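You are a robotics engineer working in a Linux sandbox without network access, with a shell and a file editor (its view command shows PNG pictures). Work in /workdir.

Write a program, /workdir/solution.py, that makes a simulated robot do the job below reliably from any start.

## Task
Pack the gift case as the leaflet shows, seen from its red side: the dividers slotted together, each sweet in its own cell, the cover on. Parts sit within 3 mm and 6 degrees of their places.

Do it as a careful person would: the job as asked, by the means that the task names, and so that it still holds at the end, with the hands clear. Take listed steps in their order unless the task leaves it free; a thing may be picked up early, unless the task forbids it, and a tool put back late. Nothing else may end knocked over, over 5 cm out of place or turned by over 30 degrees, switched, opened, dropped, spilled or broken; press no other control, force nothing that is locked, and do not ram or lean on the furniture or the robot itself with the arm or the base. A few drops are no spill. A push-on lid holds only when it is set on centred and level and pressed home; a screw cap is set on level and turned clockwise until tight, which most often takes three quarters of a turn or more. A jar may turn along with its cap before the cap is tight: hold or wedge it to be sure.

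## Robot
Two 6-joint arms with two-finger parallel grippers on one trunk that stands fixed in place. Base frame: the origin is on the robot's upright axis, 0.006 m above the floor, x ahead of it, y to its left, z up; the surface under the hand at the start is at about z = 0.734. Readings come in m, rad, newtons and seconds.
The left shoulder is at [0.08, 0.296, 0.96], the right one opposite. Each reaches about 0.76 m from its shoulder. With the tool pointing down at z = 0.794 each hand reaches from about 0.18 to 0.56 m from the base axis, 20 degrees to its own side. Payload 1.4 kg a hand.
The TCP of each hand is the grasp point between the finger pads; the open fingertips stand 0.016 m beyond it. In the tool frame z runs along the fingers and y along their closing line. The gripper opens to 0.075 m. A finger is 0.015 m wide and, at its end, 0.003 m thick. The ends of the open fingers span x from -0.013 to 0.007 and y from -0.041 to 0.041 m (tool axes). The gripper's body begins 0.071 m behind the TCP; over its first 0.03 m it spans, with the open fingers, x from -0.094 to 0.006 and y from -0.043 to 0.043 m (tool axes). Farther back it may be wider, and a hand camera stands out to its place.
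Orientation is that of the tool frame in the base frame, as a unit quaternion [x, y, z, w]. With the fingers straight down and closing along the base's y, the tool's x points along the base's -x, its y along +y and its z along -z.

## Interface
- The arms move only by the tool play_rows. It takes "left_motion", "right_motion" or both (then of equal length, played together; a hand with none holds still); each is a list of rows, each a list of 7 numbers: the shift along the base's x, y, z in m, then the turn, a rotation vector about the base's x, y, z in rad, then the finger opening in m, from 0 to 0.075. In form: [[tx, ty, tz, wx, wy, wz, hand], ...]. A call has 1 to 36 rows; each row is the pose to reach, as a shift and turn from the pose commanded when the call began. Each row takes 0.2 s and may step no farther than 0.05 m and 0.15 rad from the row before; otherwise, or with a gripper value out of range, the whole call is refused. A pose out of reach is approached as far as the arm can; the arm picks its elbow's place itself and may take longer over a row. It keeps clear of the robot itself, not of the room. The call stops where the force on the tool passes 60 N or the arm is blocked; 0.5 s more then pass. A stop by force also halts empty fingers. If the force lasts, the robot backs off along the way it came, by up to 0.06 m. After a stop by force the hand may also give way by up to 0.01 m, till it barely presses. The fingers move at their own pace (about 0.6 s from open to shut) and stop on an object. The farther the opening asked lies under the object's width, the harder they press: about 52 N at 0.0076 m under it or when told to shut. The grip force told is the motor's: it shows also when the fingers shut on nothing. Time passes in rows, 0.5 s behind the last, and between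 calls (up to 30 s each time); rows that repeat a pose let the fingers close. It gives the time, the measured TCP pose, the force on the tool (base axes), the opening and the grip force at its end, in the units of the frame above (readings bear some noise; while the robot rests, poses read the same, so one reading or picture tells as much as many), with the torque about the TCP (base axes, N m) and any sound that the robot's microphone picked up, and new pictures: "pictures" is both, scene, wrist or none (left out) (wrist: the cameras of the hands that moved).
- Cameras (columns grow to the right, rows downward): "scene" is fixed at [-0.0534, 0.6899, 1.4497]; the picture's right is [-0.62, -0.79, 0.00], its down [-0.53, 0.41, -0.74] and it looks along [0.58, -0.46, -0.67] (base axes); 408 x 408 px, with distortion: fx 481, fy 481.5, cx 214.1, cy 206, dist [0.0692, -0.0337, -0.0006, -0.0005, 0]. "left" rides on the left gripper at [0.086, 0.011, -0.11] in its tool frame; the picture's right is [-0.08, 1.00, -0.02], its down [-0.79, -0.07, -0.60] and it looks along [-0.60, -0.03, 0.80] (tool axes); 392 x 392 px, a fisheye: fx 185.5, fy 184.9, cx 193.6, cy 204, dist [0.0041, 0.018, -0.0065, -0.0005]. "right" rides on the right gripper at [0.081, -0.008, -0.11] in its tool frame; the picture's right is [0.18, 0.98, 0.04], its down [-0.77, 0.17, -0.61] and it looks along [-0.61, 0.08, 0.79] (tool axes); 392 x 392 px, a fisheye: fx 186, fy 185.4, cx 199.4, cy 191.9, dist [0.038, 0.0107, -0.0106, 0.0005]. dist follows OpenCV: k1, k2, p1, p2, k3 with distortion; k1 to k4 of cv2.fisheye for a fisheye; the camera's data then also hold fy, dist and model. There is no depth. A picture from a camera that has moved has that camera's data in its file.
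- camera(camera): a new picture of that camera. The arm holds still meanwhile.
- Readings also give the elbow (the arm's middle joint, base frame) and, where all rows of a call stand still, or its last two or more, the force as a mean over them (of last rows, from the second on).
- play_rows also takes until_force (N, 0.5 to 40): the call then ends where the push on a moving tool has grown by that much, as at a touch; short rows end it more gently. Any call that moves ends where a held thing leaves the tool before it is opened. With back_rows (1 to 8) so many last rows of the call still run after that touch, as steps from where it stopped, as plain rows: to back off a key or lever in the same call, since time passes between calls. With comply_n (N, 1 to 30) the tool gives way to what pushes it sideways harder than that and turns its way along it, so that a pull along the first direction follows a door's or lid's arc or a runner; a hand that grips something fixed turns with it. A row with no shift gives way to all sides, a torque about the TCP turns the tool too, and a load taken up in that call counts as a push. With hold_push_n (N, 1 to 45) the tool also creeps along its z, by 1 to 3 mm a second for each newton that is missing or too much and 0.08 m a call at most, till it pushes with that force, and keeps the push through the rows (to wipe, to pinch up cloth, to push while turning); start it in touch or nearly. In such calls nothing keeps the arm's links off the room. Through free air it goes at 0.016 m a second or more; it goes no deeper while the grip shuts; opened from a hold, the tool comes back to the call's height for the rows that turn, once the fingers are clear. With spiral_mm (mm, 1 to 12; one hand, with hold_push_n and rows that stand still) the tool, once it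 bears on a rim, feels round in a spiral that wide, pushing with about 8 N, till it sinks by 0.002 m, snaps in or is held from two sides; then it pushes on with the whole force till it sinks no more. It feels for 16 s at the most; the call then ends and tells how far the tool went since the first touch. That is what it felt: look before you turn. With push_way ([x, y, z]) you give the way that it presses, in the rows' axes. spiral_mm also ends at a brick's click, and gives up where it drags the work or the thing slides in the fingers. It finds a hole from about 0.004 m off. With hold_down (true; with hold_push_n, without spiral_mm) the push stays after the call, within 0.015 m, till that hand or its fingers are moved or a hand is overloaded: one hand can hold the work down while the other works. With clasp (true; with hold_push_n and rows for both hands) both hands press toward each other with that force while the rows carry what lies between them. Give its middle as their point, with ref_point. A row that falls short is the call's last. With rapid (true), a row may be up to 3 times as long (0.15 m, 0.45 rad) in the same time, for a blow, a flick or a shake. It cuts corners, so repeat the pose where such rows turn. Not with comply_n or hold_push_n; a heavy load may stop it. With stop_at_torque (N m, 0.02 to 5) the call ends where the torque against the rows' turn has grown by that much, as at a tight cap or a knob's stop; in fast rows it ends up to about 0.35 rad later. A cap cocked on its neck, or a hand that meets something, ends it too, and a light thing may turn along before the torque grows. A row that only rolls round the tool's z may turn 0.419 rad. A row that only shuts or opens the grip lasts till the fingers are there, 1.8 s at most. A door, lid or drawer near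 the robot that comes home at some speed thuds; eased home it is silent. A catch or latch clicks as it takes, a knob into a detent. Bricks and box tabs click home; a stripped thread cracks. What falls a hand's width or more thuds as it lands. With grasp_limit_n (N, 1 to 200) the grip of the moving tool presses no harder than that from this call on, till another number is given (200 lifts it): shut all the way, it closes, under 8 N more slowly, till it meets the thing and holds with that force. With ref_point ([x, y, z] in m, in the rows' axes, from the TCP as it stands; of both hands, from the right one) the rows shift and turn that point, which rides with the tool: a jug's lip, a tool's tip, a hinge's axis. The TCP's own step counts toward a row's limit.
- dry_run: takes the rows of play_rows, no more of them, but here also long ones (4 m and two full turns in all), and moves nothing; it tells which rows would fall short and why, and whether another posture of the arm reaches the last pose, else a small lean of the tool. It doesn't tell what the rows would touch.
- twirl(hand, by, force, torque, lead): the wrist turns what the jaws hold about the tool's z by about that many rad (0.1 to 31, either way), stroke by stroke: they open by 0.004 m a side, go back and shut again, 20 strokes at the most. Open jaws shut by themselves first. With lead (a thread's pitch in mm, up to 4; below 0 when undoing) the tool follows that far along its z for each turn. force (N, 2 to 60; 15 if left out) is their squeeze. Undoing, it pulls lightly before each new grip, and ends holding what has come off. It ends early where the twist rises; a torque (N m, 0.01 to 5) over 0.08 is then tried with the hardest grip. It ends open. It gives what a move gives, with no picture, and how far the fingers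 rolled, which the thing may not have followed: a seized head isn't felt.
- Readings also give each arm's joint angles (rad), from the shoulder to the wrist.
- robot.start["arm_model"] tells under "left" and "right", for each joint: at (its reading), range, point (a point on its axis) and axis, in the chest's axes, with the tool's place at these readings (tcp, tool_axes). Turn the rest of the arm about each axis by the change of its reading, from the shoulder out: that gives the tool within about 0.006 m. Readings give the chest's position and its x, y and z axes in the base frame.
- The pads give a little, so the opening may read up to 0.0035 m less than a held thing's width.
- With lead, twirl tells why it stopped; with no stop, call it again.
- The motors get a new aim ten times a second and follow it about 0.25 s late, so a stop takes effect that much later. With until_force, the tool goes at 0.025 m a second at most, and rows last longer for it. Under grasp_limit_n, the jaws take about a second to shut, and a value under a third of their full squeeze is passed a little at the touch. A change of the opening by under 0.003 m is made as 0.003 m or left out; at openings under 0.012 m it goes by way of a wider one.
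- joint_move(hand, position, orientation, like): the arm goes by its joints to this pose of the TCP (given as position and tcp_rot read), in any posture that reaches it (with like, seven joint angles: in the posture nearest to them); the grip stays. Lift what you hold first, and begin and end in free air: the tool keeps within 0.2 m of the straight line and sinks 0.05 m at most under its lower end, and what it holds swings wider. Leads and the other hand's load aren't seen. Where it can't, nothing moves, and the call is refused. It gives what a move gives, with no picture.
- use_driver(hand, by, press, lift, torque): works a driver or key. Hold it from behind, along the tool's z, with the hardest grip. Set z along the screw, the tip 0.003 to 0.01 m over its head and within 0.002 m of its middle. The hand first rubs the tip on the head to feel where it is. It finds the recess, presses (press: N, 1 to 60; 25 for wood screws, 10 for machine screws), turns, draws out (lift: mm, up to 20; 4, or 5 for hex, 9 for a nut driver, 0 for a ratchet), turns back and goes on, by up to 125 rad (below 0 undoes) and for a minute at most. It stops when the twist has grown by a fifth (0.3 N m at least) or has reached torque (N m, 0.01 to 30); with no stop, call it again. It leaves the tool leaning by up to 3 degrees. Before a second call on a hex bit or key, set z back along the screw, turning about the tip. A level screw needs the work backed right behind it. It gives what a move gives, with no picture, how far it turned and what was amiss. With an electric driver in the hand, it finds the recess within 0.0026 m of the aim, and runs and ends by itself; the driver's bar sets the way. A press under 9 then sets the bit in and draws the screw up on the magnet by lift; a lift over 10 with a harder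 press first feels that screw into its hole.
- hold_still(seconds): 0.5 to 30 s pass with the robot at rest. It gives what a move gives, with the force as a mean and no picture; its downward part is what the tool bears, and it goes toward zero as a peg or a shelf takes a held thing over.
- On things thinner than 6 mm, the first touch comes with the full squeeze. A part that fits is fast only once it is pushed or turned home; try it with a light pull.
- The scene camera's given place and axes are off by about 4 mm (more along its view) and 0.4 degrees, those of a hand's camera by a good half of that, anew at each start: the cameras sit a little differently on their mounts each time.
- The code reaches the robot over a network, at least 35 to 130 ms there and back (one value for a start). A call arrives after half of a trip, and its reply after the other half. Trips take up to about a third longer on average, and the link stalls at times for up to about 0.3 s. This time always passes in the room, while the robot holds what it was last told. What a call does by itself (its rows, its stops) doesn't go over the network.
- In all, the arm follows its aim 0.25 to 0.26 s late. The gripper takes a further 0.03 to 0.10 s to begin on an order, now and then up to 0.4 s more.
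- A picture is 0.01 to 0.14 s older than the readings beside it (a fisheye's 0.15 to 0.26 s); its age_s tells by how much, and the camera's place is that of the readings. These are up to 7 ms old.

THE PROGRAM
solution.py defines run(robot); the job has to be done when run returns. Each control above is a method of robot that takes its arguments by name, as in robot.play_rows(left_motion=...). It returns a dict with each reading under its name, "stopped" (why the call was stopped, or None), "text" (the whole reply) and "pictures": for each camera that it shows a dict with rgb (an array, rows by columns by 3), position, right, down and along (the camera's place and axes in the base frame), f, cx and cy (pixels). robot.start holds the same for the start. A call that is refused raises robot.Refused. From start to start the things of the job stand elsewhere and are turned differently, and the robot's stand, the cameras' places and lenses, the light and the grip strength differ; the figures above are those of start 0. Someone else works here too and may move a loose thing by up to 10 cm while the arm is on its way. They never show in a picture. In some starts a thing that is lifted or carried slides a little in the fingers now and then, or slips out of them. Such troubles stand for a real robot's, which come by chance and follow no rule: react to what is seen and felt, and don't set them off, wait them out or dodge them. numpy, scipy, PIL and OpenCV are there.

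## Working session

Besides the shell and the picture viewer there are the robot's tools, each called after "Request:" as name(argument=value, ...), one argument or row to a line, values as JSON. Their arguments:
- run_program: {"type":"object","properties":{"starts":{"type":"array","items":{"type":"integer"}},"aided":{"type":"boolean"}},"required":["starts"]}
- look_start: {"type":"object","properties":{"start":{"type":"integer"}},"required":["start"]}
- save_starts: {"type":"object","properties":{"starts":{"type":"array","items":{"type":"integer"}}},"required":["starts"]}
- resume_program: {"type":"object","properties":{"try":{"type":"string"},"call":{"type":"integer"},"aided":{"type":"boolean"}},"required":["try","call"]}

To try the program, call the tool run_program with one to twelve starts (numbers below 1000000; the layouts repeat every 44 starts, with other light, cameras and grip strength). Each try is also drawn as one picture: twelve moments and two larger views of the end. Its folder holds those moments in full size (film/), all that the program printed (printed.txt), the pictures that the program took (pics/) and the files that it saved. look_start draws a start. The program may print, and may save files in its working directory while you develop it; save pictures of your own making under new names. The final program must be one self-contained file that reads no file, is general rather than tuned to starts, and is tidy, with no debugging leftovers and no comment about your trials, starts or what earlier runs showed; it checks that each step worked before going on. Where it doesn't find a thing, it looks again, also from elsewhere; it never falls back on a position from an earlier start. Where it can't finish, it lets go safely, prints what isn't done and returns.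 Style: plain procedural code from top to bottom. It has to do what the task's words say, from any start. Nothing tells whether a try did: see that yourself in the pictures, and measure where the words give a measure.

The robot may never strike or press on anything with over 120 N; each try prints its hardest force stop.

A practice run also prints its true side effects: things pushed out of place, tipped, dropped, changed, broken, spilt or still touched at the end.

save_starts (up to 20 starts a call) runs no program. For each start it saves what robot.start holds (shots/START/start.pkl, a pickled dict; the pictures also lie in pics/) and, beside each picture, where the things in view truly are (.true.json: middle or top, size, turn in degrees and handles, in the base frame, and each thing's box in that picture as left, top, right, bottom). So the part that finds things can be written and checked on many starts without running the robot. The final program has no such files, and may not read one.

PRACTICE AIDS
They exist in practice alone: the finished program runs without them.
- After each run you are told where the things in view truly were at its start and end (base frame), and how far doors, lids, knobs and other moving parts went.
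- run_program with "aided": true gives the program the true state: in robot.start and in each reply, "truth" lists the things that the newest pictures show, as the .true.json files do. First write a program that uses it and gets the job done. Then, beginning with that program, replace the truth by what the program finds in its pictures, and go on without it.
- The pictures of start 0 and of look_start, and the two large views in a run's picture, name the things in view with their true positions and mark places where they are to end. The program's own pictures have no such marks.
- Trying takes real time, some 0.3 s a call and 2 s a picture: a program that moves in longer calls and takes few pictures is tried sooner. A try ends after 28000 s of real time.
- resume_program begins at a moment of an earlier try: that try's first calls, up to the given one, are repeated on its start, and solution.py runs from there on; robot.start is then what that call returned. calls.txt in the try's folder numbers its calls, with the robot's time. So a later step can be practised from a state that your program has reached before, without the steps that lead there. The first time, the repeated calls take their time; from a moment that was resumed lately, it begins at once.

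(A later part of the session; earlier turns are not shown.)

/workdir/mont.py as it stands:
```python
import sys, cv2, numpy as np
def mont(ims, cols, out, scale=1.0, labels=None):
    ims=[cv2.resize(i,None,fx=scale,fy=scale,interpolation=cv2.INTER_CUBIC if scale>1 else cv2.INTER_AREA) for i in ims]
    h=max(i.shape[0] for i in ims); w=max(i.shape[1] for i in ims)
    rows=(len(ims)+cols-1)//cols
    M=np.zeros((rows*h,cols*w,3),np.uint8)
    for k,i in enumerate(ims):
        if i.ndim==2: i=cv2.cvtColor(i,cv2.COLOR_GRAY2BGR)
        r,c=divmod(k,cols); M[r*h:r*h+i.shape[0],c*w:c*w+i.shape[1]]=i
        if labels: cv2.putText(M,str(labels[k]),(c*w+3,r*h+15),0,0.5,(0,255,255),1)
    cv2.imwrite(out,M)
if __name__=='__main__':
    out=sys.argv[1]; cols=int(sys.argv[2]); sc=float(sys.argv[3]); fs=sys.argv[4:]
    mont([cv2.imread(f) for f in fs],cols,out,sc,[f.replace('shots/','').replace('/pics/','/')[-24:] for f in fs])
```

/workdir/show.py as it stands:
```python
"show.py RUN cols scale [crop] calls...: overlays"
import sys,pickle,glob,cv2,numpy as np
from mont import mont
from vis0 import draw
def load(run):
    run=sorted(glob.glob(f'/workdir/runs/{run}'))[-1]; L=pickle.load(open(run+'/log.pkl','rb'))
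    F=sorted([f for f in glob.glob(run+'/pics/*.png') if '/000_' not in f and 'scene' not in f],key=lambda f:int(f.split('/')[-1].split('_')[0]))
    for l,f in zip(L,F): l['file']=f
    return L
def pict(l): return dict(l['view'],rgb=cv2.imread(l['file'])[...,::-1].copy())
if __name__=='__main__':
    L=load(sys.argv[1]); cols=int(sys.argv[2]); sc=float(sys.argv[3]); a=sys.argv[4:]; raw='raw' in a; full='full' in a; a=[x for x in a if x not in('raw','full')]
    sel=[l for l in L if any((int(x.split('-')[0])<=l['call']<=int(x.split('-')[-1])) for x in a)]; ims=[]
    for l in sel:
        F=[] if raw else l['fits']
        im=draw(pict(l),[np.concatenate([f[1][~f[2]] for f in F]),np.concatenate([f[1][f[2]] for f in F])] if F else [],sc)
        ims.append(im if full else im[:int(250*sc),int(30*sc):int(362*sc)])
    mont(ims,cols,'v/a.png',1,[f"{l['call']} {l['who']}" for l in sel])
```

```bash
cd /workdir && cat src/60_search.py src/70_dividers.py
```

```text
# ---------------------------------------------------------------- finding things by their colours

def resemblance(looks, look, spread):
    return 1 / (1 + ((((looks - look) / spread) ** 2).sum(-1) / 4) ** 3)


def likeness(looks, trait):
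    """Near 1 where the looks have this trait, or are those of this material, and near 0 elsewhere."""
    warm = np.clip((looks[..., 0] - looks[..., 1] - 0.2) / 0.25, 0, 1)
    if trait in ("warm", "plain"):
        return warm if trait == "warm" else 1 - warm
    if trait == "red":
        return np.clip((looks[..., 0] + 0.3 * np.minimum(looks[..., 1], 0) - 0.25) / 0.3, 0, 1)
    if trait == "yellow":
        return np.clip(-looks[..., 1] / 0.3, -0.3, 1)
    narrowing = [0.4, 0.4, 1] if trait in (BEEHIVE, PUNCH, RUM, MARZIPAN) else 1
    return resemblance(looks, MATERIALS[trait, 0], MATERIALS[trait, 2] * narrowing)


def pattern_of(thing, x, y):
    """How a thing looks from above (mm): a height, and the areas where a trait counts for or against it."""
    r, square = np.hypot(x, y), np.maximum(abs(x), abs(y))
    if thing == "case":
        return 18, [("warm", 0.8, abs(square - 88) < 6), ("warm", -0.5, square < 65), ("warm", -0.5, abs(square - 115) < 6),
                    ("red", 0.4, (abs(x + 92) < 9) & (abs(y) < 60))]
    if thing == "rack":
        out = np.maximum(abs(x) - RACK_SIZE[0] / 2, abs(y) - RACK_SIZE[1] / 2)
        return 12, [("warm", 0.5, out < 0), ("plain", -0.5, out < -15), ("plain", 0.5, abs(out - 14) < 8)]
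    if thing == "cover":
        return COVER_TOP, [(SEAL, 1, r < 9), ("warm", -1, abs(r - 24) < 5), ("warm", -2, abs(r - 50) < 15)]
    if thing == "band":
        return COVER_PLATE - 1, [("yellow", 3, abs(square - 92) < 4), ("yellow", -3, abs(abs(square - 92) - 7) < 3)]
    if thing == JAM:
        return 25, [("red", 0.6, r < 7), (BISCUIT, 0.5, abs(r - 13.5) < 2), ("red", -2, abs(r - 17) < 4)]
    inner = 11 if thing == RUM else 13.5
    return 25 if thing == PUNCH else 20, [(thing, 1, r < inner), (thing, -1.5, abs(r - inner - 10) < 3)]


def search(job, views, thing, centre=(0.48, 0), reach=(0.36, 0.66), most=1, floor=0.0):
    """The likeliest places of a thing within reach of a point, as rows of score, x, y and heading."""
    pixel, half, yaws = {"case": (4, 43, range(-180, 180, 5)), "rack": (4, 37, range(-90, 90, 4)),
                         "band": (2, 72, range(-45, 45, 2))}.get(thing, (2, 33, [0]))
    u, v = np.mgrid[-half:half + 1, -half:half + 1] * pixel
    height, areas = pattern_of(thing, u, v)
    counts = (np.ones(2) * reach / mm(job) / pixel).astype(int) + half
    x, y = np.mgrid[-counts[0]:counts[0] + 1, -counts[1]:counts[1] + 1] * pixel * mm(job) + np.reshape(centre[:2], (2, 1, 1))
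    points = np.stack([x, y, np.full(x.shape, job["state"][SLOT["table"]] + floor + height * mm(job))], -1)
    maps, total = {trait: 0 for trait, _, _ in areas}, 1e-12
    for view in views:
        uv, steep = pixels(job, view, points), unit(eye_pose(job, view)[:3, 3] - points)[..., 2]
        weight, looks = sample(view["free"], uv) * (steep > 0.3) * steep ** 12, sample(view["looks"], uv)
        maps, total = {trait: maps[trait] + weight * likeness(looks, trait) for trait in maps}, total + weight
    scores = []
    for yaw in np.radians(yaws):
        areas = pattern_of(thing, u * np.cos(yaw) + v * np.sin(yaw), v * np.cos(yaw) - u * np.sin(yaw))[1]
        scores.append(sum(cv2.filter2D(maps[trait] / total, -1, worth * area / area.sum()) for trait, worth, area in areas))
    score, places = np.full(x.shape, -1.0), []
    score[half:-half, half:-half] = np.max(scores, 0)[half:-half, half:-half]
    score[np.min([np.linalg.norm((points - job[hand]["links"]["root"])[..., :2], axis=2) for hand in HANDS], 0) > 0.78] = -1
    for _ in range(most):
        i, j = np.unravel_index(score.argmax(), score.shape)
        places.append([score[i, j], x[i, j], y[i, j], yaws[np.argmax([s[i, j] for s in scores])] * DEG])
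        score[np.hypot(x - x[i, j], y - y[i, j]) < 0.0005 * pixel * half] = -1
    return np.array(places)


# Looks of the packing card's symbols against their background: of the least red part and of the reddest part.
SYMBOLS = {BEEHIVE: [[0.25, -0.58, -0.55], [0.32, -0.62, -0.68]], PUNCH: [[0.36, 0.22, -0.1], [0.46, 0.29, -0.25]],
           JAM: [[0.08, 0.04, 0.05], [0.95, 0.1, -0.85]], RUM: [[0.16, -0.12, -1.45], [0.26, -0.12, -1.55]],
           MARZIPAN: [[-0.25, -0.47, -0.33], [-0.21, -0.45, -0.36]]}


def read_grid(view, middle, axes):
    """How well each kind suits each cell, for grids over this strip with these level and upward axes."""
    cells = (np.arange(-1, 2) + 1j * (np.arange(3)[:, None] + 0.72))[..., None] / 3
    spots = cells + np.r_[(0.12 + 0.12j) * 1j ** np.arange(4), 0.0175 * np.sqrt(np.arange(1, 26)) * np.exp(2.4j * np.arange(25))]
    points = middle + np.einsum("rcsk,nkj->nrcsj", np.stack([spots.real, spots.imag], -1), axes)
    uv = project(view, points @ camera_pose(view)[:3, :3])
    around, inside = np.split(sample(view["looks"], uv), [4], 3)
    paper = np.median(around, (1, 2, 3), keepdims=True)
    inside = np.take_along_axis(inside - paper, np.argsort(inside[..., :1], 3), 3)
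    parts = np.stack([inside[..., 1:9, :].mean(3), inside[..., -5:, :].mean(3)], 3).clip([-0.35, -0.85, -1.7], [1, 0.33, 1])
    fits = [resemblance(parts, looks, [0.08, 0.25, 0.2] + np.abs(looks) * [0.25, 0.25, 0.15]) for looks in SYMBOLS.values()]
    return np.prod(fits, -1) * resemblance(around, paper, [0.1, 0.25, 0.25]).mean(-1) * sample(view["free"], uv).mean(-1) ** 2


def read_card(view):
    """The kinds on the packing card, by rows from its red side and from left to right; None if they can't be told.

    Each long red patch is tried as the level strip at the foot of the grid, with the card leaning back by any angle.
    """
    count, labels = cv2.connectedComponents(((likeness(view["looks"], "red") > 0.6) * view["free"]).astype(np.uint8))
    random, best, order = np.random.default_rng(0), 0.4, None
    for label in range(1, count):
        sights = rays(view, np.argwhere(labels == label)[:, ::-1]) @ camera_pose(view)[:3, :3].T
        if len(sights) < 60 or sights[:, 2].max() > -0.1:
            continue
        strip = sights / -sights[:, 2:]
        along = np.linalg.svd(strip - strip.mean(0), full_matrices=False)[2][0]
        along *= np.sign(np.cross(along, strip.mean(0))[2])
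        ends = np.percentile((strip - strip.mean(0)) @ along, [0.5, 99.5])
        guesses = np.c_[-np.linspace(0, 1.5, 16)[:, None] * along, np.full((16, 2), 0.97)]
        for spread in (0.08, 0.04, 0.02):
            guesses = random.normal(random.choice(guesses, 500), spread * np.array([1, 1, 1, 0.5, 0.5]))
            tilts = turn(guesses[:, :3])
            axes = np.stack([tilts @ along, tilts[..., 2]], 1) * (ends[1] - ends[0]) * guesses[:, 3:, None]
            fits = read_grid(view, strip.mean(0) + ends.mean() * along, axes)
            ranks = np.argsort(-fits.max(0).sum((1, 2)))
            guesses, fits = guesses[ranks[:5]], fits[:, ranks[0]]
        sureness = np.diff(np.sort(fits, 0), axis=0)[-1].min()
        if sureness > best and len(np.unique(fits.argmax(0))) == len(SYMBOLS):
            best, order = sureness, np.array(list(SYMBOLS))[fits.argmax(0)]
    DEBUG(None, "card", best, None if order is None else order.ravel())
    return order


# ---------------------------------------------------------------- dividers

def plan_divider(job, source, seat):
    """Chooses hand and grip so that both places are within reach with as little lean of the divider as can be."""
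    pitch, offset, side, lean = np.meshgrid(np.arange(-20, 36, 5) * DEG, np.array([-54, 0, 54]) * mm(job),
                                            [0, np.pi], np.arange(-24, 25) * DEG, indexing="ij")
    hold = shift(offset, 0, DIVIDER_HEIGHT * mm(job) - 9 * MM) @ pointing(0, pitch) @ shift(z=-FINGERTIP)
    plans = []
    for hand in HANDS:
        costs = []
        for place, weight in ((source, 1.5), (seat, 1.0)):
            tools = place @ spin("z", side) @ spin("x", lean) @ hold
            room = np.min([joints_at(job, hand, shift(z=z) @ tools)[1] for z in (-0.005, 0.04)], 0)
            cost = weight * np.abs(lean) / DEG + 150 * np.maximum(0.02 - room, 0) + 1000 * (room < 0.005)
            costs.append(cost.reshape(*cost.shape[:2], -1))
        total = costs[0].min(2) + costs[1].min(2) + (np.abs(pitch - 5 * DEG) / (20 * DEG) + 40 * np.abs(offset))[..., 0, 0]
        best = np.unravel_index(total.argmin(), total.shape)
        ways = [(side[best].flat[cost[best].argmin()], lean[best].flat[cost[best].argmin()]) for cost in costs]
        plans.append((total[best], hand, hold[best][0, 0], ways))
    cost, hand, hold, ways = min(plans, key=lambda plan: plan[0])
    DEBUG(job, "plan", hand, cost, SIX(hold), np.degrees(ways).ravel())
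    if cost >= 1000:
        raise Trouble("a divider or its place is out of reach")
    return hand, hold, ways


def divider_leeway(along, across, up, roll, tilt, yaw):
    return np.diag(1 / np.r_[np.array([along, across, up]) * MM, np.array([roll, tilt, yaw]) * DEG] ** 2)


def in_jaws(held):
    """The nearest pose of a divider that lies flat between the fingers."""
    across = np.array([0, np.sign(held[1, 1]), 0])
    along = unit(held[:3, 0] * [1, 0, 1])
    return pose(np.c_[along, across, np.cross(along, across)], held[:3, 3] * [1, 0, 1])


def take_divider(job, hand, thing, source, lean, hold):
    """Grips the divider that stands at source in the rack or case and lifts it; gives its pose in tool axes."""
    def grasp(height):
        return shift(z=height) @ on(job, thing, source) @ spin("x", lean) @ hold

    scene = rack_model(job) if thing == "rack" else case_model(job)
    opening = 0.013 if any(in_case(job, sweet["point"]) for sweet in job["sweets"]) else 0.02
    travel(job, hand, grasp(0.06), opening=opening)
    if not locate(job, look(job, hand), thing, scene):
        return None
    glide(job, hand, [grasp(0.02)])
    if not locate(job, look(job, hand), thing, scene):
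        return None
    glide(job, hand, [grasp(0)], 0.005)
    steer(job, hand, grasp(0), (1.5 * MM, 1 * MM, 0.8 * DEG))
    width = grip(job, hand, 0, grasp_limit_n=200)
    view = look(job, hand)
    locate(job, view, thing, scene)
    held = in_jaws(inverse(tool_pose(job, hand)) @ on(job, thing, source))
    if not 1 * MM < width < 4.5 * MM:
        grip(job, hand, opening)
        held = None
    glide(job, hand, [grasp(0.012)], 0.002)
    glide(job, hand, [grasp(0.06)])
    return held


def watch_divider(job, hand, material, model, held):
    """Looks at the divider in the hand and at the case under it; gives its pose in tool axes, or None if it is gone."""
    if job[hand]["width"] < 1 * MM:
        return None
    view = look(job, hand)
    fit = fit_held(job, view, model, in_jaws(held), divider_leeway(2, 0.4, 0.6, 0.4, 0.4, 0.4))
    held = fit["pose"] if fit["share"] > 0.3 else held
    job[hand]["load"] = [carry(held, corners * mm(job)) for corners, _ in divider_solids(material)]
    locate(job, past_load(job, view), "case", case_model(job))
    return held


def fitting(job, hand, material, held, seat, lean):
    """What the steps of an insertion have in common. Its x axis points to the end of the divider that goes in first."""
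    pivot = shift(z=DIVIDER_HEIGHT / 2 * mm(job) * (material == GOLD))
    fits = [{"hand": hand, "half": DIVIDER_LENGTH[material] / 2 * mm(job), "lean": pivot @ spin("x", way * lean) @ inverse(pivot),
             "seat": on(job, "case", seat) @ spin("z", angle), "held": held @ spin("z", angle)}
            for way, angle in ((1, 0), (-1, np.pi))]
    rooms = [joints_at(job, hand, tool_for(fit, np.array([0, 0, 0, 15, 27]) * MM))[1] for fit in fits]
    outward = [fit["seat"][:3, 0] @ unit(fit["seat"][:3, 3] - job[hand]["links"]["root"]) for fit in fits]
    return fits[np.argmax(np.minimum(rooms, 0.008) + 0.1 * MM * np.array(outward))]


def tool_for(fit, offsets):
    """The tool pose for five offsets of a divider from its seat: along it, sideways at both ends, upward at both ends."""
    along, y1, y2, z1, z2 = np.moveaxis(offsets, -1, 0)
    tilts = spin("z", (y1 - y2) / 2 / fit["half"]) @ spin("y", (z2 - z1) / 2 / fit["half"]) @ fit["lean"]
    return fit["seat"] @ shift(along, (y1 + y2) / 2, (z1 + z2) / 2) @ tilts @ inverse(fit["held"])


def offsets_of(job, fit, joints=None):
    T = inverse(fit["seat"]) @ tool_pose(job, fit["hand"], joints) @ fit["held"]
    ends = T[..., :3, 3:] + T[..., :3, :1] * [fit["half"], -fit["half"]]
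    return np.concatenate([T[..., :1, 3], ends[..., 1, :], ends[..., 2, :]], -1)


def work_in(job, fit, offsets, forces=(0, 0, 0, 0, 0), sway=(0, 0, 0, 0, 0)):
    """Aims at five offsets (mm), adds forces (N) along them and sways to and fro (mm); gives the offsets reached."""
    hand = fit["hand"]
    slopes = (offsets_of(job, fit, job[hand]["joints"] + 1e-5 * np.eye(6)) - offsets_of(job, fit)) / 1e-5
    swing = np.outer(np.interp(np.arange(25 if np.any(sway) else 1), [0, 6, 18, 24], [0, 1, -1, 0]), sway)
    path = joints_at(job, hand, tool_for(fit, (offsets + swing) * MM))[0] + (forces + swing / 3) @ slopes.T / JOINT_STIFFNESS
    play(job, hand, np.r_[np.linspace(aimed_joints(job, hand), path[0], 7)[1:-1], path])
    DEBUG(job, "now", np.array(offsets), np.array(sway), offsets_of(job, fit) / MM)
    return offsets_of(job, fit) / MM


def enter_grooves(job, fit):
    """Slides the leading end along the wall into its groove, then the other end over the rim into its own."""
    rim, dip = (CASE_TOP - CASE_FLOOR) * mm(job) / MM, np.clip(0.7 / (abs(fit["lean"][2, 1]) + 0.01), 3, 6)
    work_in(job, fit, [-5, 0, 0, rim + 3, rim + 15])
    steer(job, fit["hand"], tool_for(fit, np.array([-5, 0, 0, rim - dip, rim + 6]) * MM), (1.5 * MM, 1 * MM, 0.6 * DEG), 4)
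    DEBUG(job, "now", offsets_of(job, fit) / MM)
    for wide in (2, 3, 4):
        work_in(job, fit, [0, 0, 0, rim - dip, rim + 5], [2, 0, 0, 0, 0], [0, wide, wide / 3, 0, 0])
        now = work_in(job, fit, [0.5, 0, 0, rim - dip, rim - 3], [1, 0, 0, 0, -1.5], [0, 0, wide, 0, 0])
        if now[3:].max() < rim - 2.5:
            return True
    return False


def enter_notches(job, fit):
    """Slides the tilted divider lengthwise until it straddles the two below it, then sideways into their notches."""
    top = DIVIDER_HEIGHT * mm(job) / MM
    work_in(job, fit, [-3, 0, 0, top + 4, top + 14])
    steer(job, fit["hand"], tool_for(fit, np.array([-3, 0, 0, top - 3, top + 7]) * MM), (1.5 * MM, 1.5 * MM, 0.6 * DEG), 3)
    DEBUG(job, "now", offsets_of(job, fit) / MM)
    for wide in (2, 3, 4, 5):
        now = work_in(job, fit, [0, 0, 0, top - 8, top], [0.5, 0, 0, -1.2, -0.6], [wide, 0, 0, 0, 0])
        if now[3:].mean() < top - 4.5:
            break
    else:
        return False
    for sway in ((2.5, 2.5), (5, 3), (3, 5), (6, 6)):
        now = work_in(job, fit, [0, 0, 0, top / 2 - 5, top / 2 - 1], [0.5, 0, 0, -1, -1], [0, *sway, 0, 0])
        if now[3:].mean() < top / 2 - 4.5:
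            return True
    return False


def push_home(job, fit):
    """Pushes a divider down as far as its lean allows, and tells whether it then stands in line with its seat."""
    goal = max((CASE_TOP - CASE_FLOOR) * mm(job) / MM - 1 / (abs(fit["lean"][2, 1]) + 0.01), 0)
    now, side = offsets_of(job, fit) / MM, 0
    for step in range(5):
        level = max(now[3:].mean() - 7, goal)
        now = work_in(job, fit, [0, side, side, level, level], [0, 0, 0, -1, -1], np.array([0.5, 1, 1, 0, 0]) * (step > 1))
        if now[3:].max() < goal + 2 and abs(now[1:3]).max() < 3.5:
            return True
        side = np.clip(side - now[1:3].mean() / 2, -4, 4)
    return False


def divider_in(job, view, slot):
    """The material of the divider in a slot of the rack, or None, told by the colour of its top against the rack's."""
    def looks(x, y, z):
        points = carry(on(job, "rack", slot_pose(slot)), box(x, y, [z]) * mm(job))
        return np.median(sample(view["looks"], pixels(job, view, points)).reshape(len(x), len(y), 3), 0)

    red, blue, bright = (looks(range(-75, 76, 5), range(-2, 3), DIVIDER_HEIGHT) - looks((-96, -93, 93, 96), [0], 6)).T
    return GREEN if red.min() < -0.35 else GOLD if np.minimum(-blue, bright - blue).max() > 0.2 else None


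def spot_rack(job, hand):
    """Finds the rack afresh and reads which divider stands in each slot. Tells whether it was about where it should be."""
    expected, slots = thing_pose(job, "rack")[:3, 3], range(len(RACK_SLOTS))
    view = look_at(job, hand, expected, 0.22, 0, 24)
    job["racked"] = dict.fromkeys(slots, OTHER)
    if not find(job, [view], "rack", rack_model(job), centre=expected, reach=0.13):
        find(job, look_round(job), "rack", rack_model(job))
        return False
    job["racked"] = {slot: divider_in(job, view, slot) for slot in slots if divider_in(job, view, slot)}
    DEBUG(job, "slots", job["racked"])
    return np.linalg.norm(thing_pose(job, "rack")[:3, 3] - expected) < 0.04


def inspect_divider(job, hand, material, seat, distance):
    """Looks along a seat, then across it; gives the pose in the case (mm) of the divider at or near it, or None."""
    round_it = [(corners, OTHER if own == OTHER else ANYTHING) for corners, own in placed(case_and_contents(job), inverse(seat))]
    model = make_model(divider_solids(material) + round_it, 2, ANYTHING)
    way = carry(inverse(on(job, "case", seat)), job[hand]["links"]["root"])
    standing, stiffness = seat, divider_leeway(1, 4, 6, 4, 3, 2)
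    for angle, slant in ((0, 20), (np.pi / 2, 44)):
        swing = np.clip(wrap(angle - np.arctan2(way[1], way[0]), np.pi), -1, 1)
        view = look_at(job, hand, on(job, "case", seat)[:3, 3], distance, swing, slant)
        locate(job, view, "case", case_model(job))
        fit = fit_held(job, view, model, inverse(tool_pose(job, hand)) @ on(job, "case", standing), stiffness)
        standing, stiffness = inverse(thing_pose(job, "case")) @ tool_pose(job, hand) @ fit["pose"], stiffness + fit["information"] / 8
        standing[:3, 3] /= mm(job)
        DEBUG(job, "inspect", fit["share"], to_six(inverse(seat) @ standing) * [1, 1, 1, 57, 57, 57], REL(["divider"]))
    return standing if fit["share"] > 0.45 else None


def is_home(seat, standing):
    ends = box((-80, 80), [0], [DIVIDER_HEIGHT / 2])
    return abs(carry(inverse(seat) @ standing, ends) - ends).max() < 3


def insert_divider(job, hand, material, held, seat, lean):
    """Carries a divider to the case and works it in. One that had to be held leaning drops home when it is let go."""
    model = make_model(divider_solids(material), 2, ANYTHING)
    travel(job, hand, on(job, "case", seat) @ shift(z=0.06) @ spin("x", lean) @ inverse(held))
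    for attempt in range(10):
        glide(job, hand, [on(job, "case", seat) @ shift(z=0.036) @ spin("x", lean) @ inverse(held)], 0.003)
        held = watch_divider(job, hand, material, model, held)
        if held is None:
            break
        DEBUG(job, "try")
        fit = fitting(job, hand, material, held, seat, lean)
        entered = enter_grooves(job, fit) if material == GREEN else enter_notches(job, fit)
        DEBUG(job, "result", entered, REL(["divider"]))
        if entered and push_home(job, fit):
            break
    let_go(job, hand, 0.013)


def pack_divider(job, number):
    """Slots a divider in. Once it has left the rack, it is looked for in the case first, and set right if need be."""
    material, seat = DIVIDER_SEATS[number]
    taken = number in job["packed"]
    job["packed"].discard(number)
    needed = sum(DIVIDER_SEATS[k][0] == material for k in range(len(DIVIDER_SEATS)) if k not in job["packed"])
    hand = plan_divider(job, on(job, "rack", slot_pose(1)), on(job, "case", seat))[0]
    for attempt in range(10):
        thing, source = "case", inspect_divider(job, hand, material, seat, 0.17 + 0.02 * (attempt % 3)) if taken else None
        if source is None:
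            slots = [slot for slot in job["racked"] if job["racked"][slot] == material] if spot_rack(job, hand) else []
            if len(slots) < (needed if taken else 1):
                continue
            thing, source = "rack", min(map(slot_pose, slots), key=lambda slot: on(job, "rack", slot)[0, 3])
        elif is_home(seat, source):
            job["packed"].add(number)
            return
        hand, hold, ((side, lean), (seat_side, seat_lean)) = plan_divider(job, on(job, thing, source), on(job, "case", seat))
        make_way(job, hand)
        held = take_divider(job, hand, thing, source @ spin("z", side), lean, hold)
        if held is not None:
            taken = True
            insert_divider(job, hand, material, held, seat @ spin("z", seat_side), seat_lean)
    raise Trouble("a divider could not be found, taken or slotted in")
```

```bash
cd /workdir && cat src/85_cover.py src/90_run.py; cat x.py dbg.py; cat ed.py; cat build.sh; cat t15.py
```

```text
# ---------------------------------------------------------------- the cover

def cover_hold(job, pitch):
    return shift(z=(COVER_TOP - 5) * mm(job)) @ pointing(0, pitch) @ shift(z=8 * MM - FINGERTIP)


def plan_cover(job, source, hands=HANDS):
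    """The best way to carry the cover by its knob: its cost, the hand, the tool's pose on the cover, and its seat."""
    pitch, yaw, quarter = np.meshgrid(np.arange(10, 57, 2) * DEG, np.arange(0, 360, 5) * DEG, np.arange(4) * np.pi / 2, indexing="ij")
    hold, seat = spin("z", yaw) @ cover_hold(job, pitch), shift(z=COVER_SEAT) @ spin("z", quarter)
    plans = []
    for hand in hands:
        cost = ((pitch / DEG - 22) / 15) ** 2
        for tools in (source @ hold, on(job, "case", seat) @ hold):
            joints, room = joints_at(job, hand, tools)
            room = np.minimum(room, joints_at(job, hand, shift(z=0.05) @ tools)[1])
            twist = abs(joints[..., 4] - np.pi / 2) + 0.3 * abs(joints[..., 5])
            cost = cost + twist + 200 * np.maximum(0.03 - room, 0) + 1000 * (room < 0.004)
        best = np.unravel_index(cost.argmin(), cost.shape)
        plans.append((cost[best], hand, hold[best], seat[best]))
    return min(plans, key=lambda plan: plan[0])


def spot_cover(job, hand, model):
    """Looks at the cover from two sides and makes it the item. Tells whether it was found about where it should be."""
    def view_from(swing, slant):
        view = look_at(job, hand, job["cover"] + [0, 0, floor + 0.03], 0.195, swing, slant)
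        if inside:
            locate(job, view, "case", case_model(job), 0.25)
        return view

    inside = in_case(job, job["cover"])
    floor = COVER_SEAT * mm(job) * inside
    view = view_from(0.7, 16)
    score, x, y, _ = search(job, [view], "cover", job["cover"], 0.14, floor=floor)[0]
    DEBUG(job, "cover", score, x, y)
    if score < 0.4 and not inside:
        job["cover"][:2] = search(job, look_round(job), "cover")[0, 1:3]
        return False
    if score >= 0.4:
        moved, job["cover"][:2] = np.linalg.norm(job["cover"][:2] - [x, y]), (x, y)
        if moved > 0.03:
            return False
    _, x, y, yaw = search(job, [view], "band", job["cover"], 0.012, floor=floor)[0]
    place = [*job["cover"][:2], floor, place_of(job, "case")[3]] if inside else [x, y, floor, yaw]
    suppose(job, "item", place, [5 * MM, 5 * MM, 4 * MM * inside, 2 * DEG])
    return locate(job, view, "item", model) and locate(job, view_from(-0.7, 44 if inside else 16), "item", model)


def take_cover(job, hand, model, hold):
    """Grips the cover by its knob and lifts it; gives its pose in tool axes, or None."""
    def grasp(height):
        return shift(z=height) @ thing_pose(job, "item") @ hold

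    travel(job, hand, grasp(0.06), opening=0.045)
    for height in (0.025, 0.002):
        glide(job, hand, [grasp(height)], 0.005)
        if not locate(job, look(job, hand), "item", model, 0.3):
            rise(job, hand, 0.05)
            return None
    steer(job, hand, grasp(0), (1.2 * MM, 1.2 * MM, 0.8 * DEG))
    if not 20 * mm(job) < grip(job, hand, 0, 8, grasp_limit_n=30) < 30 * mm(job):
        let_go(job, hand, 0.045)
        return None
    held = inverse(tool_pose(job, hand)) @ thing_pose(job, "item")
    glide(job, hand, [grasp(0.06 - place_of(job, "item")[2])], 0.005)
    return held


def watch_cover(job, hand, model, held):
    """Looks at the cover in the hand and at the case through it; gives its pose in tool axes, or None if it is gone."""
    if job[hand]["width"] < 8 * MM:
        return None
    view = look(job, hand)
    fit = fit_held(job, view, model, held, leeway(1.2 * MM, 1 * DEG, [0, 0, COVER_TOP * MM]))
    locate(job, view, "case", case_model(job), 0.25)
    return fit["pose"] if fit["share"] > 0.4 else held


def seat_cover(job, hand, held, seat):
    """Lowers the cover onto the rim, rocks it until it slips over, and presses it home."""
    fit = {"hand": hand, "half": CASE_OUTER * mm(job), "lean": np.eye(4), "seat": on(job, "case", seat), "held": held}
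    rim = (CASE_TOP - COVER_SEAT) * mm(job) / MM
    steer(job, hand, tool_for(fit, np.array([0, 0, 0, rim + 5, rim + 5]) * MM), (0.8 * MM, 3 * MM, 0.5 * DEG))
    ease(job, hand, tool_for(fit, np.array([0, 0, 0, 2, 2]) * MM))
    DEBUG(job, "now", offsets_of(job, fit) / MM)
    for sway in ((0, 0, 0), (3, 0, 0), (0, 3, 3), (0, 3, -3), (4, 4, 4), (4, -4, -4), (0, 5, -5)):
        if work_in(job, fit, [0, 0, 0, 0, 0], [0, 0, 0, -1, -1], [*sway, 0, 0])[3:].mean() < 1.5:
            return work_in(job, fit, [0, 0, 0, 0, 0], [0, 0, 0, -5, -5])[3:].mean() < 1.5
    return False


def lay_cover(job, hand, model, held, seat):
    """Carries the cover to the case and seats it, unless it slips out on the way."""
    for move, height in [(travel, 0.04)] + 3 * [(glide, 0.024)]:
        if job[hand]["width"] < 8 * MM:
            return
        move(job, hand, shift(z=height) @ on(job, "case", seat) @ inverse(held))
        job["cover"][:2] = (tool_pose(job, hand) @ held)[:2, 3]
        held = watch_cover(job, hand, model, held)
        DEBUG(job, "try")
        if held is None or move is glide and seat_cover(job, hand, held, seat):
            return


def put_cover(job):
    model = make_model(cover_solids(), 4, ANYTHING)
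    for attempt in range(8):
        hand = plan_cover(job, shift(*job["cover"]))[1]
        if not spot_cover(job, hand, model):
            continue
        off = place_of(job, "item") - place_of(job, "case") - [0, 0, COVER_SEAT * mm(job), 0]
        DEBUG(job, "result", off * [1000, 1000, 1000, 57.3], REL(["cover"]))
        if abs(off[:3]).max() < 2.5 * MM and abs(wrap(off[3], np.pi / 2)) < 2 * DEG:
            return
        cost, _, hold, seat = plan_cover(job, thing_pose(job, "item"), [hand])
        DEBUG(job, "plan", hand, cost, SIX(hold))
        held = take_cover(job, hand, model, hold) if cost < 1000 else None
        if held is not None:
            lay_cover(job, hand, model, held, seat)
            let_go(job, hand, 0.045)
    raise Trouble("the cover could not be found, reached or seated")


# ---------------------------------------------------------------- the job

def pack_row(job, row):
    """Fills a row, beginning at the end away from the loose sweets."""
    tray = np.mean([sweet["point"] for sweet in job["sweets"]], 0)
    for column in sorted(range(3), key=lambda column: -np.linalg.norm(cell_point(job, (row, column)) - tray)):
        pack_sweet(job, (row, column), 1.7 * MM)


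def check_packing(job):
    """Looks once more at all that later steps may have disturbed, and sets it right."""
    for number, (material, _) in enumerate(DIVIDER_SEATS):
        if material == GOLD:
            pack_divider(job, number)
    for cell in np.ndindex(3, 3):
        pack_sweet(job, cell, 2.3 * MM)


def set_down(job, hand):
    """Lowers whatever a hand still holds until it touches, and lets go."""
    if job[hand]["opening"] == 0:
        drop = tool_pose(job, hand)[2, 3] - job["state"][SLOT["table"]] - 0.025
        glide(job, hand, [shift(z=-drop) @ tool_pose(job, hand)], 0.004, until_force=5)
        let_go(job, hand, job[hand]["width"] + 0.012)


def run(robot):
    job = begin(robot)
    steps = [("finding the parts", survey, ())]
    steps += [(f"{'green' if seat[0] == GREEN else 'gold'} divider", pack_divider, (number,)) for number, seat in enumerate(DIVIDER_SEATS)]
    steps += [(f"{name} row of sweets", pack_row, (row,)) for row, name in ((2, "back"), (1, "middle"), (0, "front"))]
    steps += [("last check of the packing", check_packing, ()), ("cover", put_cover, ())]
    for done, (_, step, arguments) in enumerate(steps):
        DEBUG(job, "STEP", _)
        try:
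            step(job, *arguments)
        except (Trouble, robot.Refused) as trouble:
            print(f"Stopped: {trouble}. Not done: {', '.join(name for name, _, _ in steps[done:])}.")
            break
    for hand in HANDS:
        set_down(job, hand)
        park(job, hand)
    DEBUG(job, "END", REL([""]))
def TRUE(n,k=0): return DSTATE['truth'][n][k]
def INCASE(t):
    c=TRUE('gift case'); W=shift(*c['centre'][:2],c['foot_top_z'][0])@spin('z',(c['yaw']+90)*DEG); return carry(inverse(W),t['centre'])/(c['size'][0]/184)
def REL(names):
    if 'gift case' not in DSTATE['truth']: return []
    return [(t['name'][:5],INCASE(t).round().astype(int).tolist(),t['tilt']) for n in DSTATE['truth'] for t in DSTATE['truth'][n] if any(x in n for x in names) and abs(INCASE(t)).max()<100]
def NEAR(p):
    if 'gift case' not in DSTATE['truth']: return ''
    t=min([t for n in DSTATE['truth'] for t in DSTATE['truth'][n] if n[:3] in ('bee','pun','jam','rum','mar')],key=lambda t:np.linalg.norm(t['centre']-p)); return (t['name'][:5],INCASE(t).round(1).tolist(),t['tilt'])
import pickle, copy, sys, time
np.set_printoptions(precision=2, suppress=True, linewidth=220)
DLOG = []; DMOV = []; DTXT = []; DSTATE = {"call": 0, "truth": {}, "t0": time.process_time()}
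def SIX(T): return (to_six(T) * [1000, 1000, 1000, 57.3, 57.3, 57.3]).round(2)
def SAY(*a): DTXT.append(f'[{DSTATE["call"]}] ' + " ".join(f"{x:.4g}" if isinstance(x, float) else str(x) for x in a))
def DEBUG(job, *a):
    who = sys._getframe(1).f_code.co_name
    if who == "play":
        h, r, aim = a; f = sys._getframe(2); names = []
        while f and len(names) < 2: names.append(f.f_code.co_name); f = f.f_back
        DMOV.append((h, job[h]["joints"], joints_for(job[h]["links"], aim)[0], r[h + "_ft_force"], r[h + "_ft_torque"]))
        SAY("  mv", h[0], "<".join(names), (tool_pose(job, h)[:3, 3] * 1000).round(1), "lag", ((read_pose(r, h) - aim)[:3, 3] * 1000).round(1), ((job[h]["joints"] - joints_for(job[h]["links"], aim)[0]) * 1000).round().astype(int), "F", r[h + "_ft_force"], "w", r[h + "_grip_width"], r[h + "_gripper_force"], r["stopped"] or "", *[l for l in r["text"].split("\n") if not l.startswith(("left", "right", "chest", "clock", "truth"))])
    elif who == "look":
        v = a[0]
        DLOG.append(dict(call=DSTATE["call"], who=sys._getframe(2).f_code.co_name, view={k: x for k, x in v.items() if k not in ("image", "looks", "free", "rgb")}, job=copy.deepcopy({k: x for k, x in job.items() if k not in ("robot", "views")}), truth=DSTATE.get("last"), fits=[]))
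    elif len(a) == 4 and isinstance(a[1], dict) and "share" in a[1]:
        v, f, T0, thing = a
        SAY("  fit", thing, round(float(f["share"]), 2), len(f.get("near", [])), SIX(inverse(T0) @ f["pose"]))
        if "edges" in f and DLOG: DLOG[-1]["fits"].append((thing, project(v, carry(f["pose"], f["edges"]["points"])).astype(np.float32), f["near"] > 0.2, f["pose"], T0))
    else: SAY(*a)
class Spy:
    def __init__(s, r): s.r = r; s.start = r.start; s.Refused = r.Refused; s.note(r.start)
    def note(s, r):
        if r.get("truth"):
            DSTATE["last"] = r["truth"]
            for n in {t["name"] for t in r["truth"]}: DSTATE["truth"][n] = [t for t in r["truth"] if t["name"] == n]
    def __getattr__(s, n):
        def f(**k):
            DSTATE["call"] += 1; r = getattr(s.r, n)(**k); s.note(r); return r
        return f
_run = run
def run(robot):
    try: _run(Spy(robot))
    finally:
        SAY("cpu", time.process_time() - DSTATE["t0"])
        open("dbg.txt", "w").write("\n".join(DTXT) + "\n"); pickle.dump(DLOG, open("log.pkl", "wb")); pickle.dump(DMOV, open("mov.pkl", "wb"))
import glob
def sub(key,a,b,n=1):
    p=glob.glob(f'/workdir/src/{key}*')[0] if key[0].isdigit() else key; s=open(p).read()
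    assert s.count(a)==n,(key,s.count(a),a); open(p,'w').write(s.replace(a,b))
def fn(key,name,new):
    "replace a whole top-level function"
    import re
    p=glob.glob(f'/workdir/src/{key}*')[0]; s=open(p).read()
    m=re.search(r'^def '+name+r'\(.*?(?=\n\n\n|\n*\Z)',s,re.S|re.M); assert m,name
    s=s[:m.start()]+new.strip('\n')+s[m.end():]; open(p,'w').write(re.sub(r'\n{4,}','\n\n\n',s))
#!/bin/bash
# build.sh dev [extra files] | final
cd /workdir
if [ "$1" = final ]; then cat src/[0-9]*.py | grep -v '^ *DEBUG(' > solution.py; else shift; cat src/[0-9]*.py "$@" dbg.py > solution.py; fi
python3 -m py_compile solution.py && wc -l solution.py
exec(open('dev.py').read())
D=pickle.load(open('/tmp/sw.pkl','rb')); rng=np.random.default_rng(0); np.set_printoptions(precision=2)
for k in D:
    m=make_model(sweet_solids(k),3,CLUTTER); A=[];B=[];S=[]
    for v,T,_,_ in D[k]:
        f=fit_pose(v,m,T,leeway(np.array([2,2,1])*MM,0.1*DEG)); S.append(f['share'])
        hue=lambda T:np.median(sample(v["looks"], project(v, carry(T, lathe([(6, 21)]) * MM))), 0)
        A.append(hue(f['pose'])); B.append(hue(T@spin('z',rng.random()*7)@shift(0.04)))
    A,B=np.array(A),np.array(B); w=MATERIALS[k,0,:2]/np.array([0.1,0.2])**2; w/=w@MATERIALS[k,0,:2]
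    print(k,len(A),'share',np.percentile(S,[0,5,50]),'proj',np.percentile(A[:,:2]@w,[0,3,10,50,100]),'absent',np.percentile(B[:,:2]@w,[10,50,75,90]),'bright',np.percentile(A[:,2],[0,50,100]))
```

```bash
cd /workdir && cat dev.py; cat t14.py; cat t11.py; ls runs | tail -30; nproc
```

```text
import glob,pickle,sys,time
for f in sorted(glob.glob('/workdir/src/[0-9]*.py')): exec(compile(open(f).read(),f,'exec'))
from mont import mont
from vis0 import draw
import truth as TR
def DEBUG(job,*a):
    if isinstance(a[0],str): print(*a)
np.set_printoptions(precision=3,suppress=True,linewidth=200)
def rd(r,h): return pose(Rotation.from_quat(r[h+'_tcp_rot']).as_matrix(),r[h+'_position'])
def six(T):
    x=to_six(T); return np.r_[x[:3]*1000,np.degrees(x[3:])].round(2)
SC=[0.9571,0.9341,0.9761,0.9617,1.0319,1.069,1.0237,1.0637,0.9329,1.0431,0.9376,1.0615,1.0421,1.0503,0.9457,1.0236,0.9888,0.9281,0.9271,1.0584,0.9296,1.069,1.0428,0.9534,1.0373,0.9841,0.9406,0.9434,0.9816,0.9608,0.9764,1.0319,0.9728,1.032,1.0468,0.9279,0.969,1.0434,1.056,0.9691,1.0299,0.9483,1.0616,0.9457]
def true_pose(t): return shift(t['centre'][0],t['centre'][1],t['foot_top_z'][0])@spin('z',(t['yaw']+90)*DEG)
def overlay(view,fit,sc=2):
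    if 'edges' not in fit: return draw(view,[],sc)
    e=fit['edges']; uv=project(view,carry(fit['pose'],e['points'])); return draw(view,[uv[fit['near']<=0.2],uv[fit['near']>0.2]],sc)
def point_jac(builder,g,size,spacing=4.0):
    "model and d points / d g (by nearest neighbour on a small change)"
    from scipy.spatial import cKDTree
    m=make_model(builder(g),spacing,AROUND); J=[]
    for k in range(len(g)):
        h=np.array(g,float); h[k]+=0.03
        P=make_model(builder(h),spacing,AROUND)['points']; d,i=cKDTree(P).query(m['points'])
        J.append(np.where(d[:,None]<1e-4,(P[i]-m['points'])/0.03,0))
    return m,np.stack(J,-1),cKDTree(m['points'])
def bundle(builder,g,sig,views,reaches=(4,3,2,2,2),spacing=4.0,st=leeway(0.01,0.1)):
    "views: list of [view,T,size(,T0)]"
    g=np.array(g,float); g0=g.copy(); n=len(g)
    for reach in reaches:
        cache={}; H=np.diag(1/np.array(sig,float)**2); b=H@(g-g0); allm=[]
        for V in views:
            v,T,size=V[:3]; T0=V[3] if len(V)>3 else T
            if size not in cache: cache[size]=point_jac(builder,g,size,spacing)
            m,JG,tree=cache[size]
            e=visible_edges(v,m,T); e=chosen(e,e['alone']); J=edge_slopes(v,e,T); place,merit=edge_candidates(v,e,T,reach,2); pr=to_six(inverse(T)@T0)
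            x=settle(np.zeros((1,6)),J,place,merit,st,pr,[reach*0.4]*5)[0][0]; V[1]=T@from_six(x)
            miss=(J@x)[:,None]-place; near=merit*np.exp(-0.5*(miss/(reach*0.4))**2); k=near.argmax(1); i=np.arange(len(k)); miss=miss[i,k]; w=near[i,k]/(near[i,k]+0.3)*0.1/(reach*0.2)**2
            J=np.c_[np.einsum('ni,nig->ng',J[:,:3],JG[tree.query(e['points'])[1]]),J]
            A=J.T@(J*w[:,None]); c=J.T@(w*miss); K=A[:n,n:]@np.linalg.inv(A[n:,n:]+st)
            H+=A[:n,:n]-K@A[n:,:n]; b+=c[:n]-K@(c[n:]+st@(x-pr)); allm.append(miss[near[i,k]>0.1])
        g-=1.2*np.linalg.solve(H,b)
    print(g.round(2),np.median(abs(np.concatenate(allm))).round(3),"sd",np.sqrt(np.diag(np.linalg.inv(H))).round(2))
    return g
def load_views(run,h=None):
    S,LOG=pickle.load(open(f'/workdir/runs/{run}/log.pkl','rb')); out=[]
    for l in LOG:
        if l[1]=='scene' or (h and l[1]!=h): continue
        p=l[2]['pictures'][l[1]]; M=inverse(rd(l[3],l[1]))@camera_pose(p)
        v=prepare(p,M,l[3][l[1]+'_grip_width']); v.update(M=M,C=camera_pose(p),hand=l[1],log=l); out.append(v)
    return out
def rectify(v,T,o,a,b,w,h,px):
    "plane o + a*u + b*v in model axes, mm"
    uu,vv=np.meshgrid(np.arange(-w*px,w*px+1)/px,np.arange(-h*px,h*px+1)/px)
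    X=(np.array(o)+uu[...,None]*a+vv[...,None]*np.array(b))*MM
    return np.ascontiguousarray(sample(v['rgb'],project(v,carry(T,X)),cv2.INTER_CUBIC)[...,::-1])
import show
def logged(run,who=None):
    "yields (log entry, job after the look's fits (taken from the next entry), view)"
    L=show.load(run)
    for l,n in zip(L,L[1:]+L[-1:]):
        if who and not who(l): continue
        h=l['view']['hand']; v=prepare(show.pict(l),l['job'][h]['mount'],l['job'][h]['width']); yield l,n['job'],v
KINDS={'bee':BEEHIVE,'pun':PUNCH,'jam':JAM,'rum':RUM,'mar':MARZIPAN}
def true_case(L,upto):
    c=[t for l in L if l['call']<=upto for t in (l['truth'] or []) if t['name']=='gift case'][-1]
    return true_pose(c),c['size'][0]/184
exec(open('dev.py').read())
import copy
F={}
def DEBUG(job,*a):
    if len(a)==4 and isinstance(a[1],dict): F[a[3]]=a[1]
MOD={k:make_model(sweet_solids(k),3,CLUTTER) for k in SYMBOLS}; R={k:[] for k in KINDS}; AB={k:[] for k in KINDS}; rng=np.random.default_rng(0)
for run in sys.argv[1:]:
    L=show.load(run); s=SC[int(run.split('start')[1])%44]*MM
    for l,_,v in logged(run,lambda l:l['who']=='spot_sweet' or {'case','item'}<={f[0] for f in l['fits']}):
        O={f[0]:f for f in l['fits']}; W,_=true_case(L,l['call']); job=copy.deepcopy(l['job']); h=v['hand']
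        if 'item' not in O or 'case' not in O or len(O['item'][2])>150: continue
        old=(inverse(O['case'][3])@O['item'][3])[:3,3]/MM
        t=min([t for t in l['truth'] if t['name'][:3] in KINDS],key=lambda t:np.linalg.norm(carry(inverse(W),t['centre'])/s-old)); n=t['name'][:3]
        tr=carry(inverse(W),[*t['centre'][:2],t['foot_top_z'][0]])/s
        locate(job,v,'case',case_model(job)); p=on(job,'case',shift(*old))[:3,3]+rng.normal(size=3)*2*MM
        j2=copy.deepcopy(job)
        suppose(job,'item',[*p[:2],CASE_FLOOR*mm(job),0],[3*MM,3*MM,0,0]); locate(job,v,'item',MOD[KINDS[n]])
        est=(inverse(thing_pose(job,'case'))@thing_pose(job,'item'))[:3,3]/mm(job); eye=unit(carry(inverse(thing_pose(job,'case')),eye_pose(job,v)[:3,3])/mm(job)-est); r=unit(eye[:2]); e=(est-tr)[:2]
        R[n].append([-e@r,e@[r[1],-r[0]],F['item']['share'],np.degrees(np.arccos(eye[2]))])
        for c in np.ndindex(3,3):
            q=cell_point(j2,c)
            if min(np.linalg.norm((q-t['centre'])[:2]) for t in l['truth'] if t['name'][:3] in KINDS)>0.04 and rng.random()<0.3:
                suppose(j2,'item',[*q[:2],CASE_FLOOR*mm(job),0],[3*MM,3*MM,0,0]); locate(j2,v,'item',MOD[KINDS[n]],9); AB[n].append(F['item']['share'])
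for n in R: a=np.array(R[n]); print(n,len(a),'mean',a.mean(0).round(2),'sd',a.std(0).round(2),'minshare',a[:,2].min().round(2),'maxerr',np.hypot(*a.T[:2]).max().round(1),'absent',np.sort(AB[n])[-4:].round(2))
exec(open('dev.py').read())
import copy
F={}
def DEBUG(job,*a):
    if len(a)==4 and isinstance(a[1],dict): F[a[3]]=a[1]
MOD={k:make_model(sweet_solids(k),3,CLUTTER) for k in SYMBOLS}
for run in sys.argv[1:]:
    L=show.load(run); s=SC[int(run.split('start')[1])%44]*MM
    for l,_,v in logged(run,lambda l:l['who']=='watch_sweet'):
        O={f[0]:f for f in l['fits']}; W,_=true_case(L,l['call']); job=copy.deepcopy(l['job']); h=v['hand']
        if 'held' not in O or 'case' not in O: continue
        old=(inverse(O['case'][3])@O['held'][3])[:3,3]/MM
        t=min([t for t in l['truth'] if t['name'][:3] in KINDS],key=lambda t:np.linalg.norm(carry(inverse(W),t['centre'])/s-old))
        tr=carry(inverse(W),[*t['centre'][:2],t['foot_top_z'][0]])/s
        held=job[h]['mount']@pose(O['held'][4][:3,:3],O['held'][4][:3,3]*mm(job)/MM)
        held,share=fit_held(job,v,MOD[KINDS[t['name'][:3]]],held,leeway(np.array([4,0.5,3])*MM,np.array([0.2,0.2,0.01])*DEG))
        job[h]["load"] = [carry(held, lathe([(SWEET_RADIUS, 0), (SWEET_RADIUS, SWEET_HEIGHT)], 8) * mm(job))]
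        locate(job, past_load(job, v), "case", case_model(job))
        est=(inverse(thing_pose(job,'case'))@tool_pose(job,h)@held)[:3,3]/mm(job)
        sd=np.sqrt(np.diag(np.linalg.inv(F['held']['information'][:3,:3])))/MM
        print(run[-2:],l['call'],h[0],t['name'][:3],round(np.degrees(np.arccos(-tool_pose(job,h)[2,2]))),'old',(old-tr).round(1),'new',(est-tr).round(1),sd.round(1),t['tilt'],round(share,2),round(F['case']['share'],2))
007_start23
007_start27
007_start7
008_start24
009_start24
010_start24
011_start20
011_start24
011_start36
011_start7
012_start20
012_start24
012_start36
012_start7
013_start20
013_start24
013_start30
013_start7
014_start20
014_start24
014_start30
014_start7
015_start20
015_start21
016_start0
016_start20
016_start25
016_start36
016_start7
016_start9
2
```

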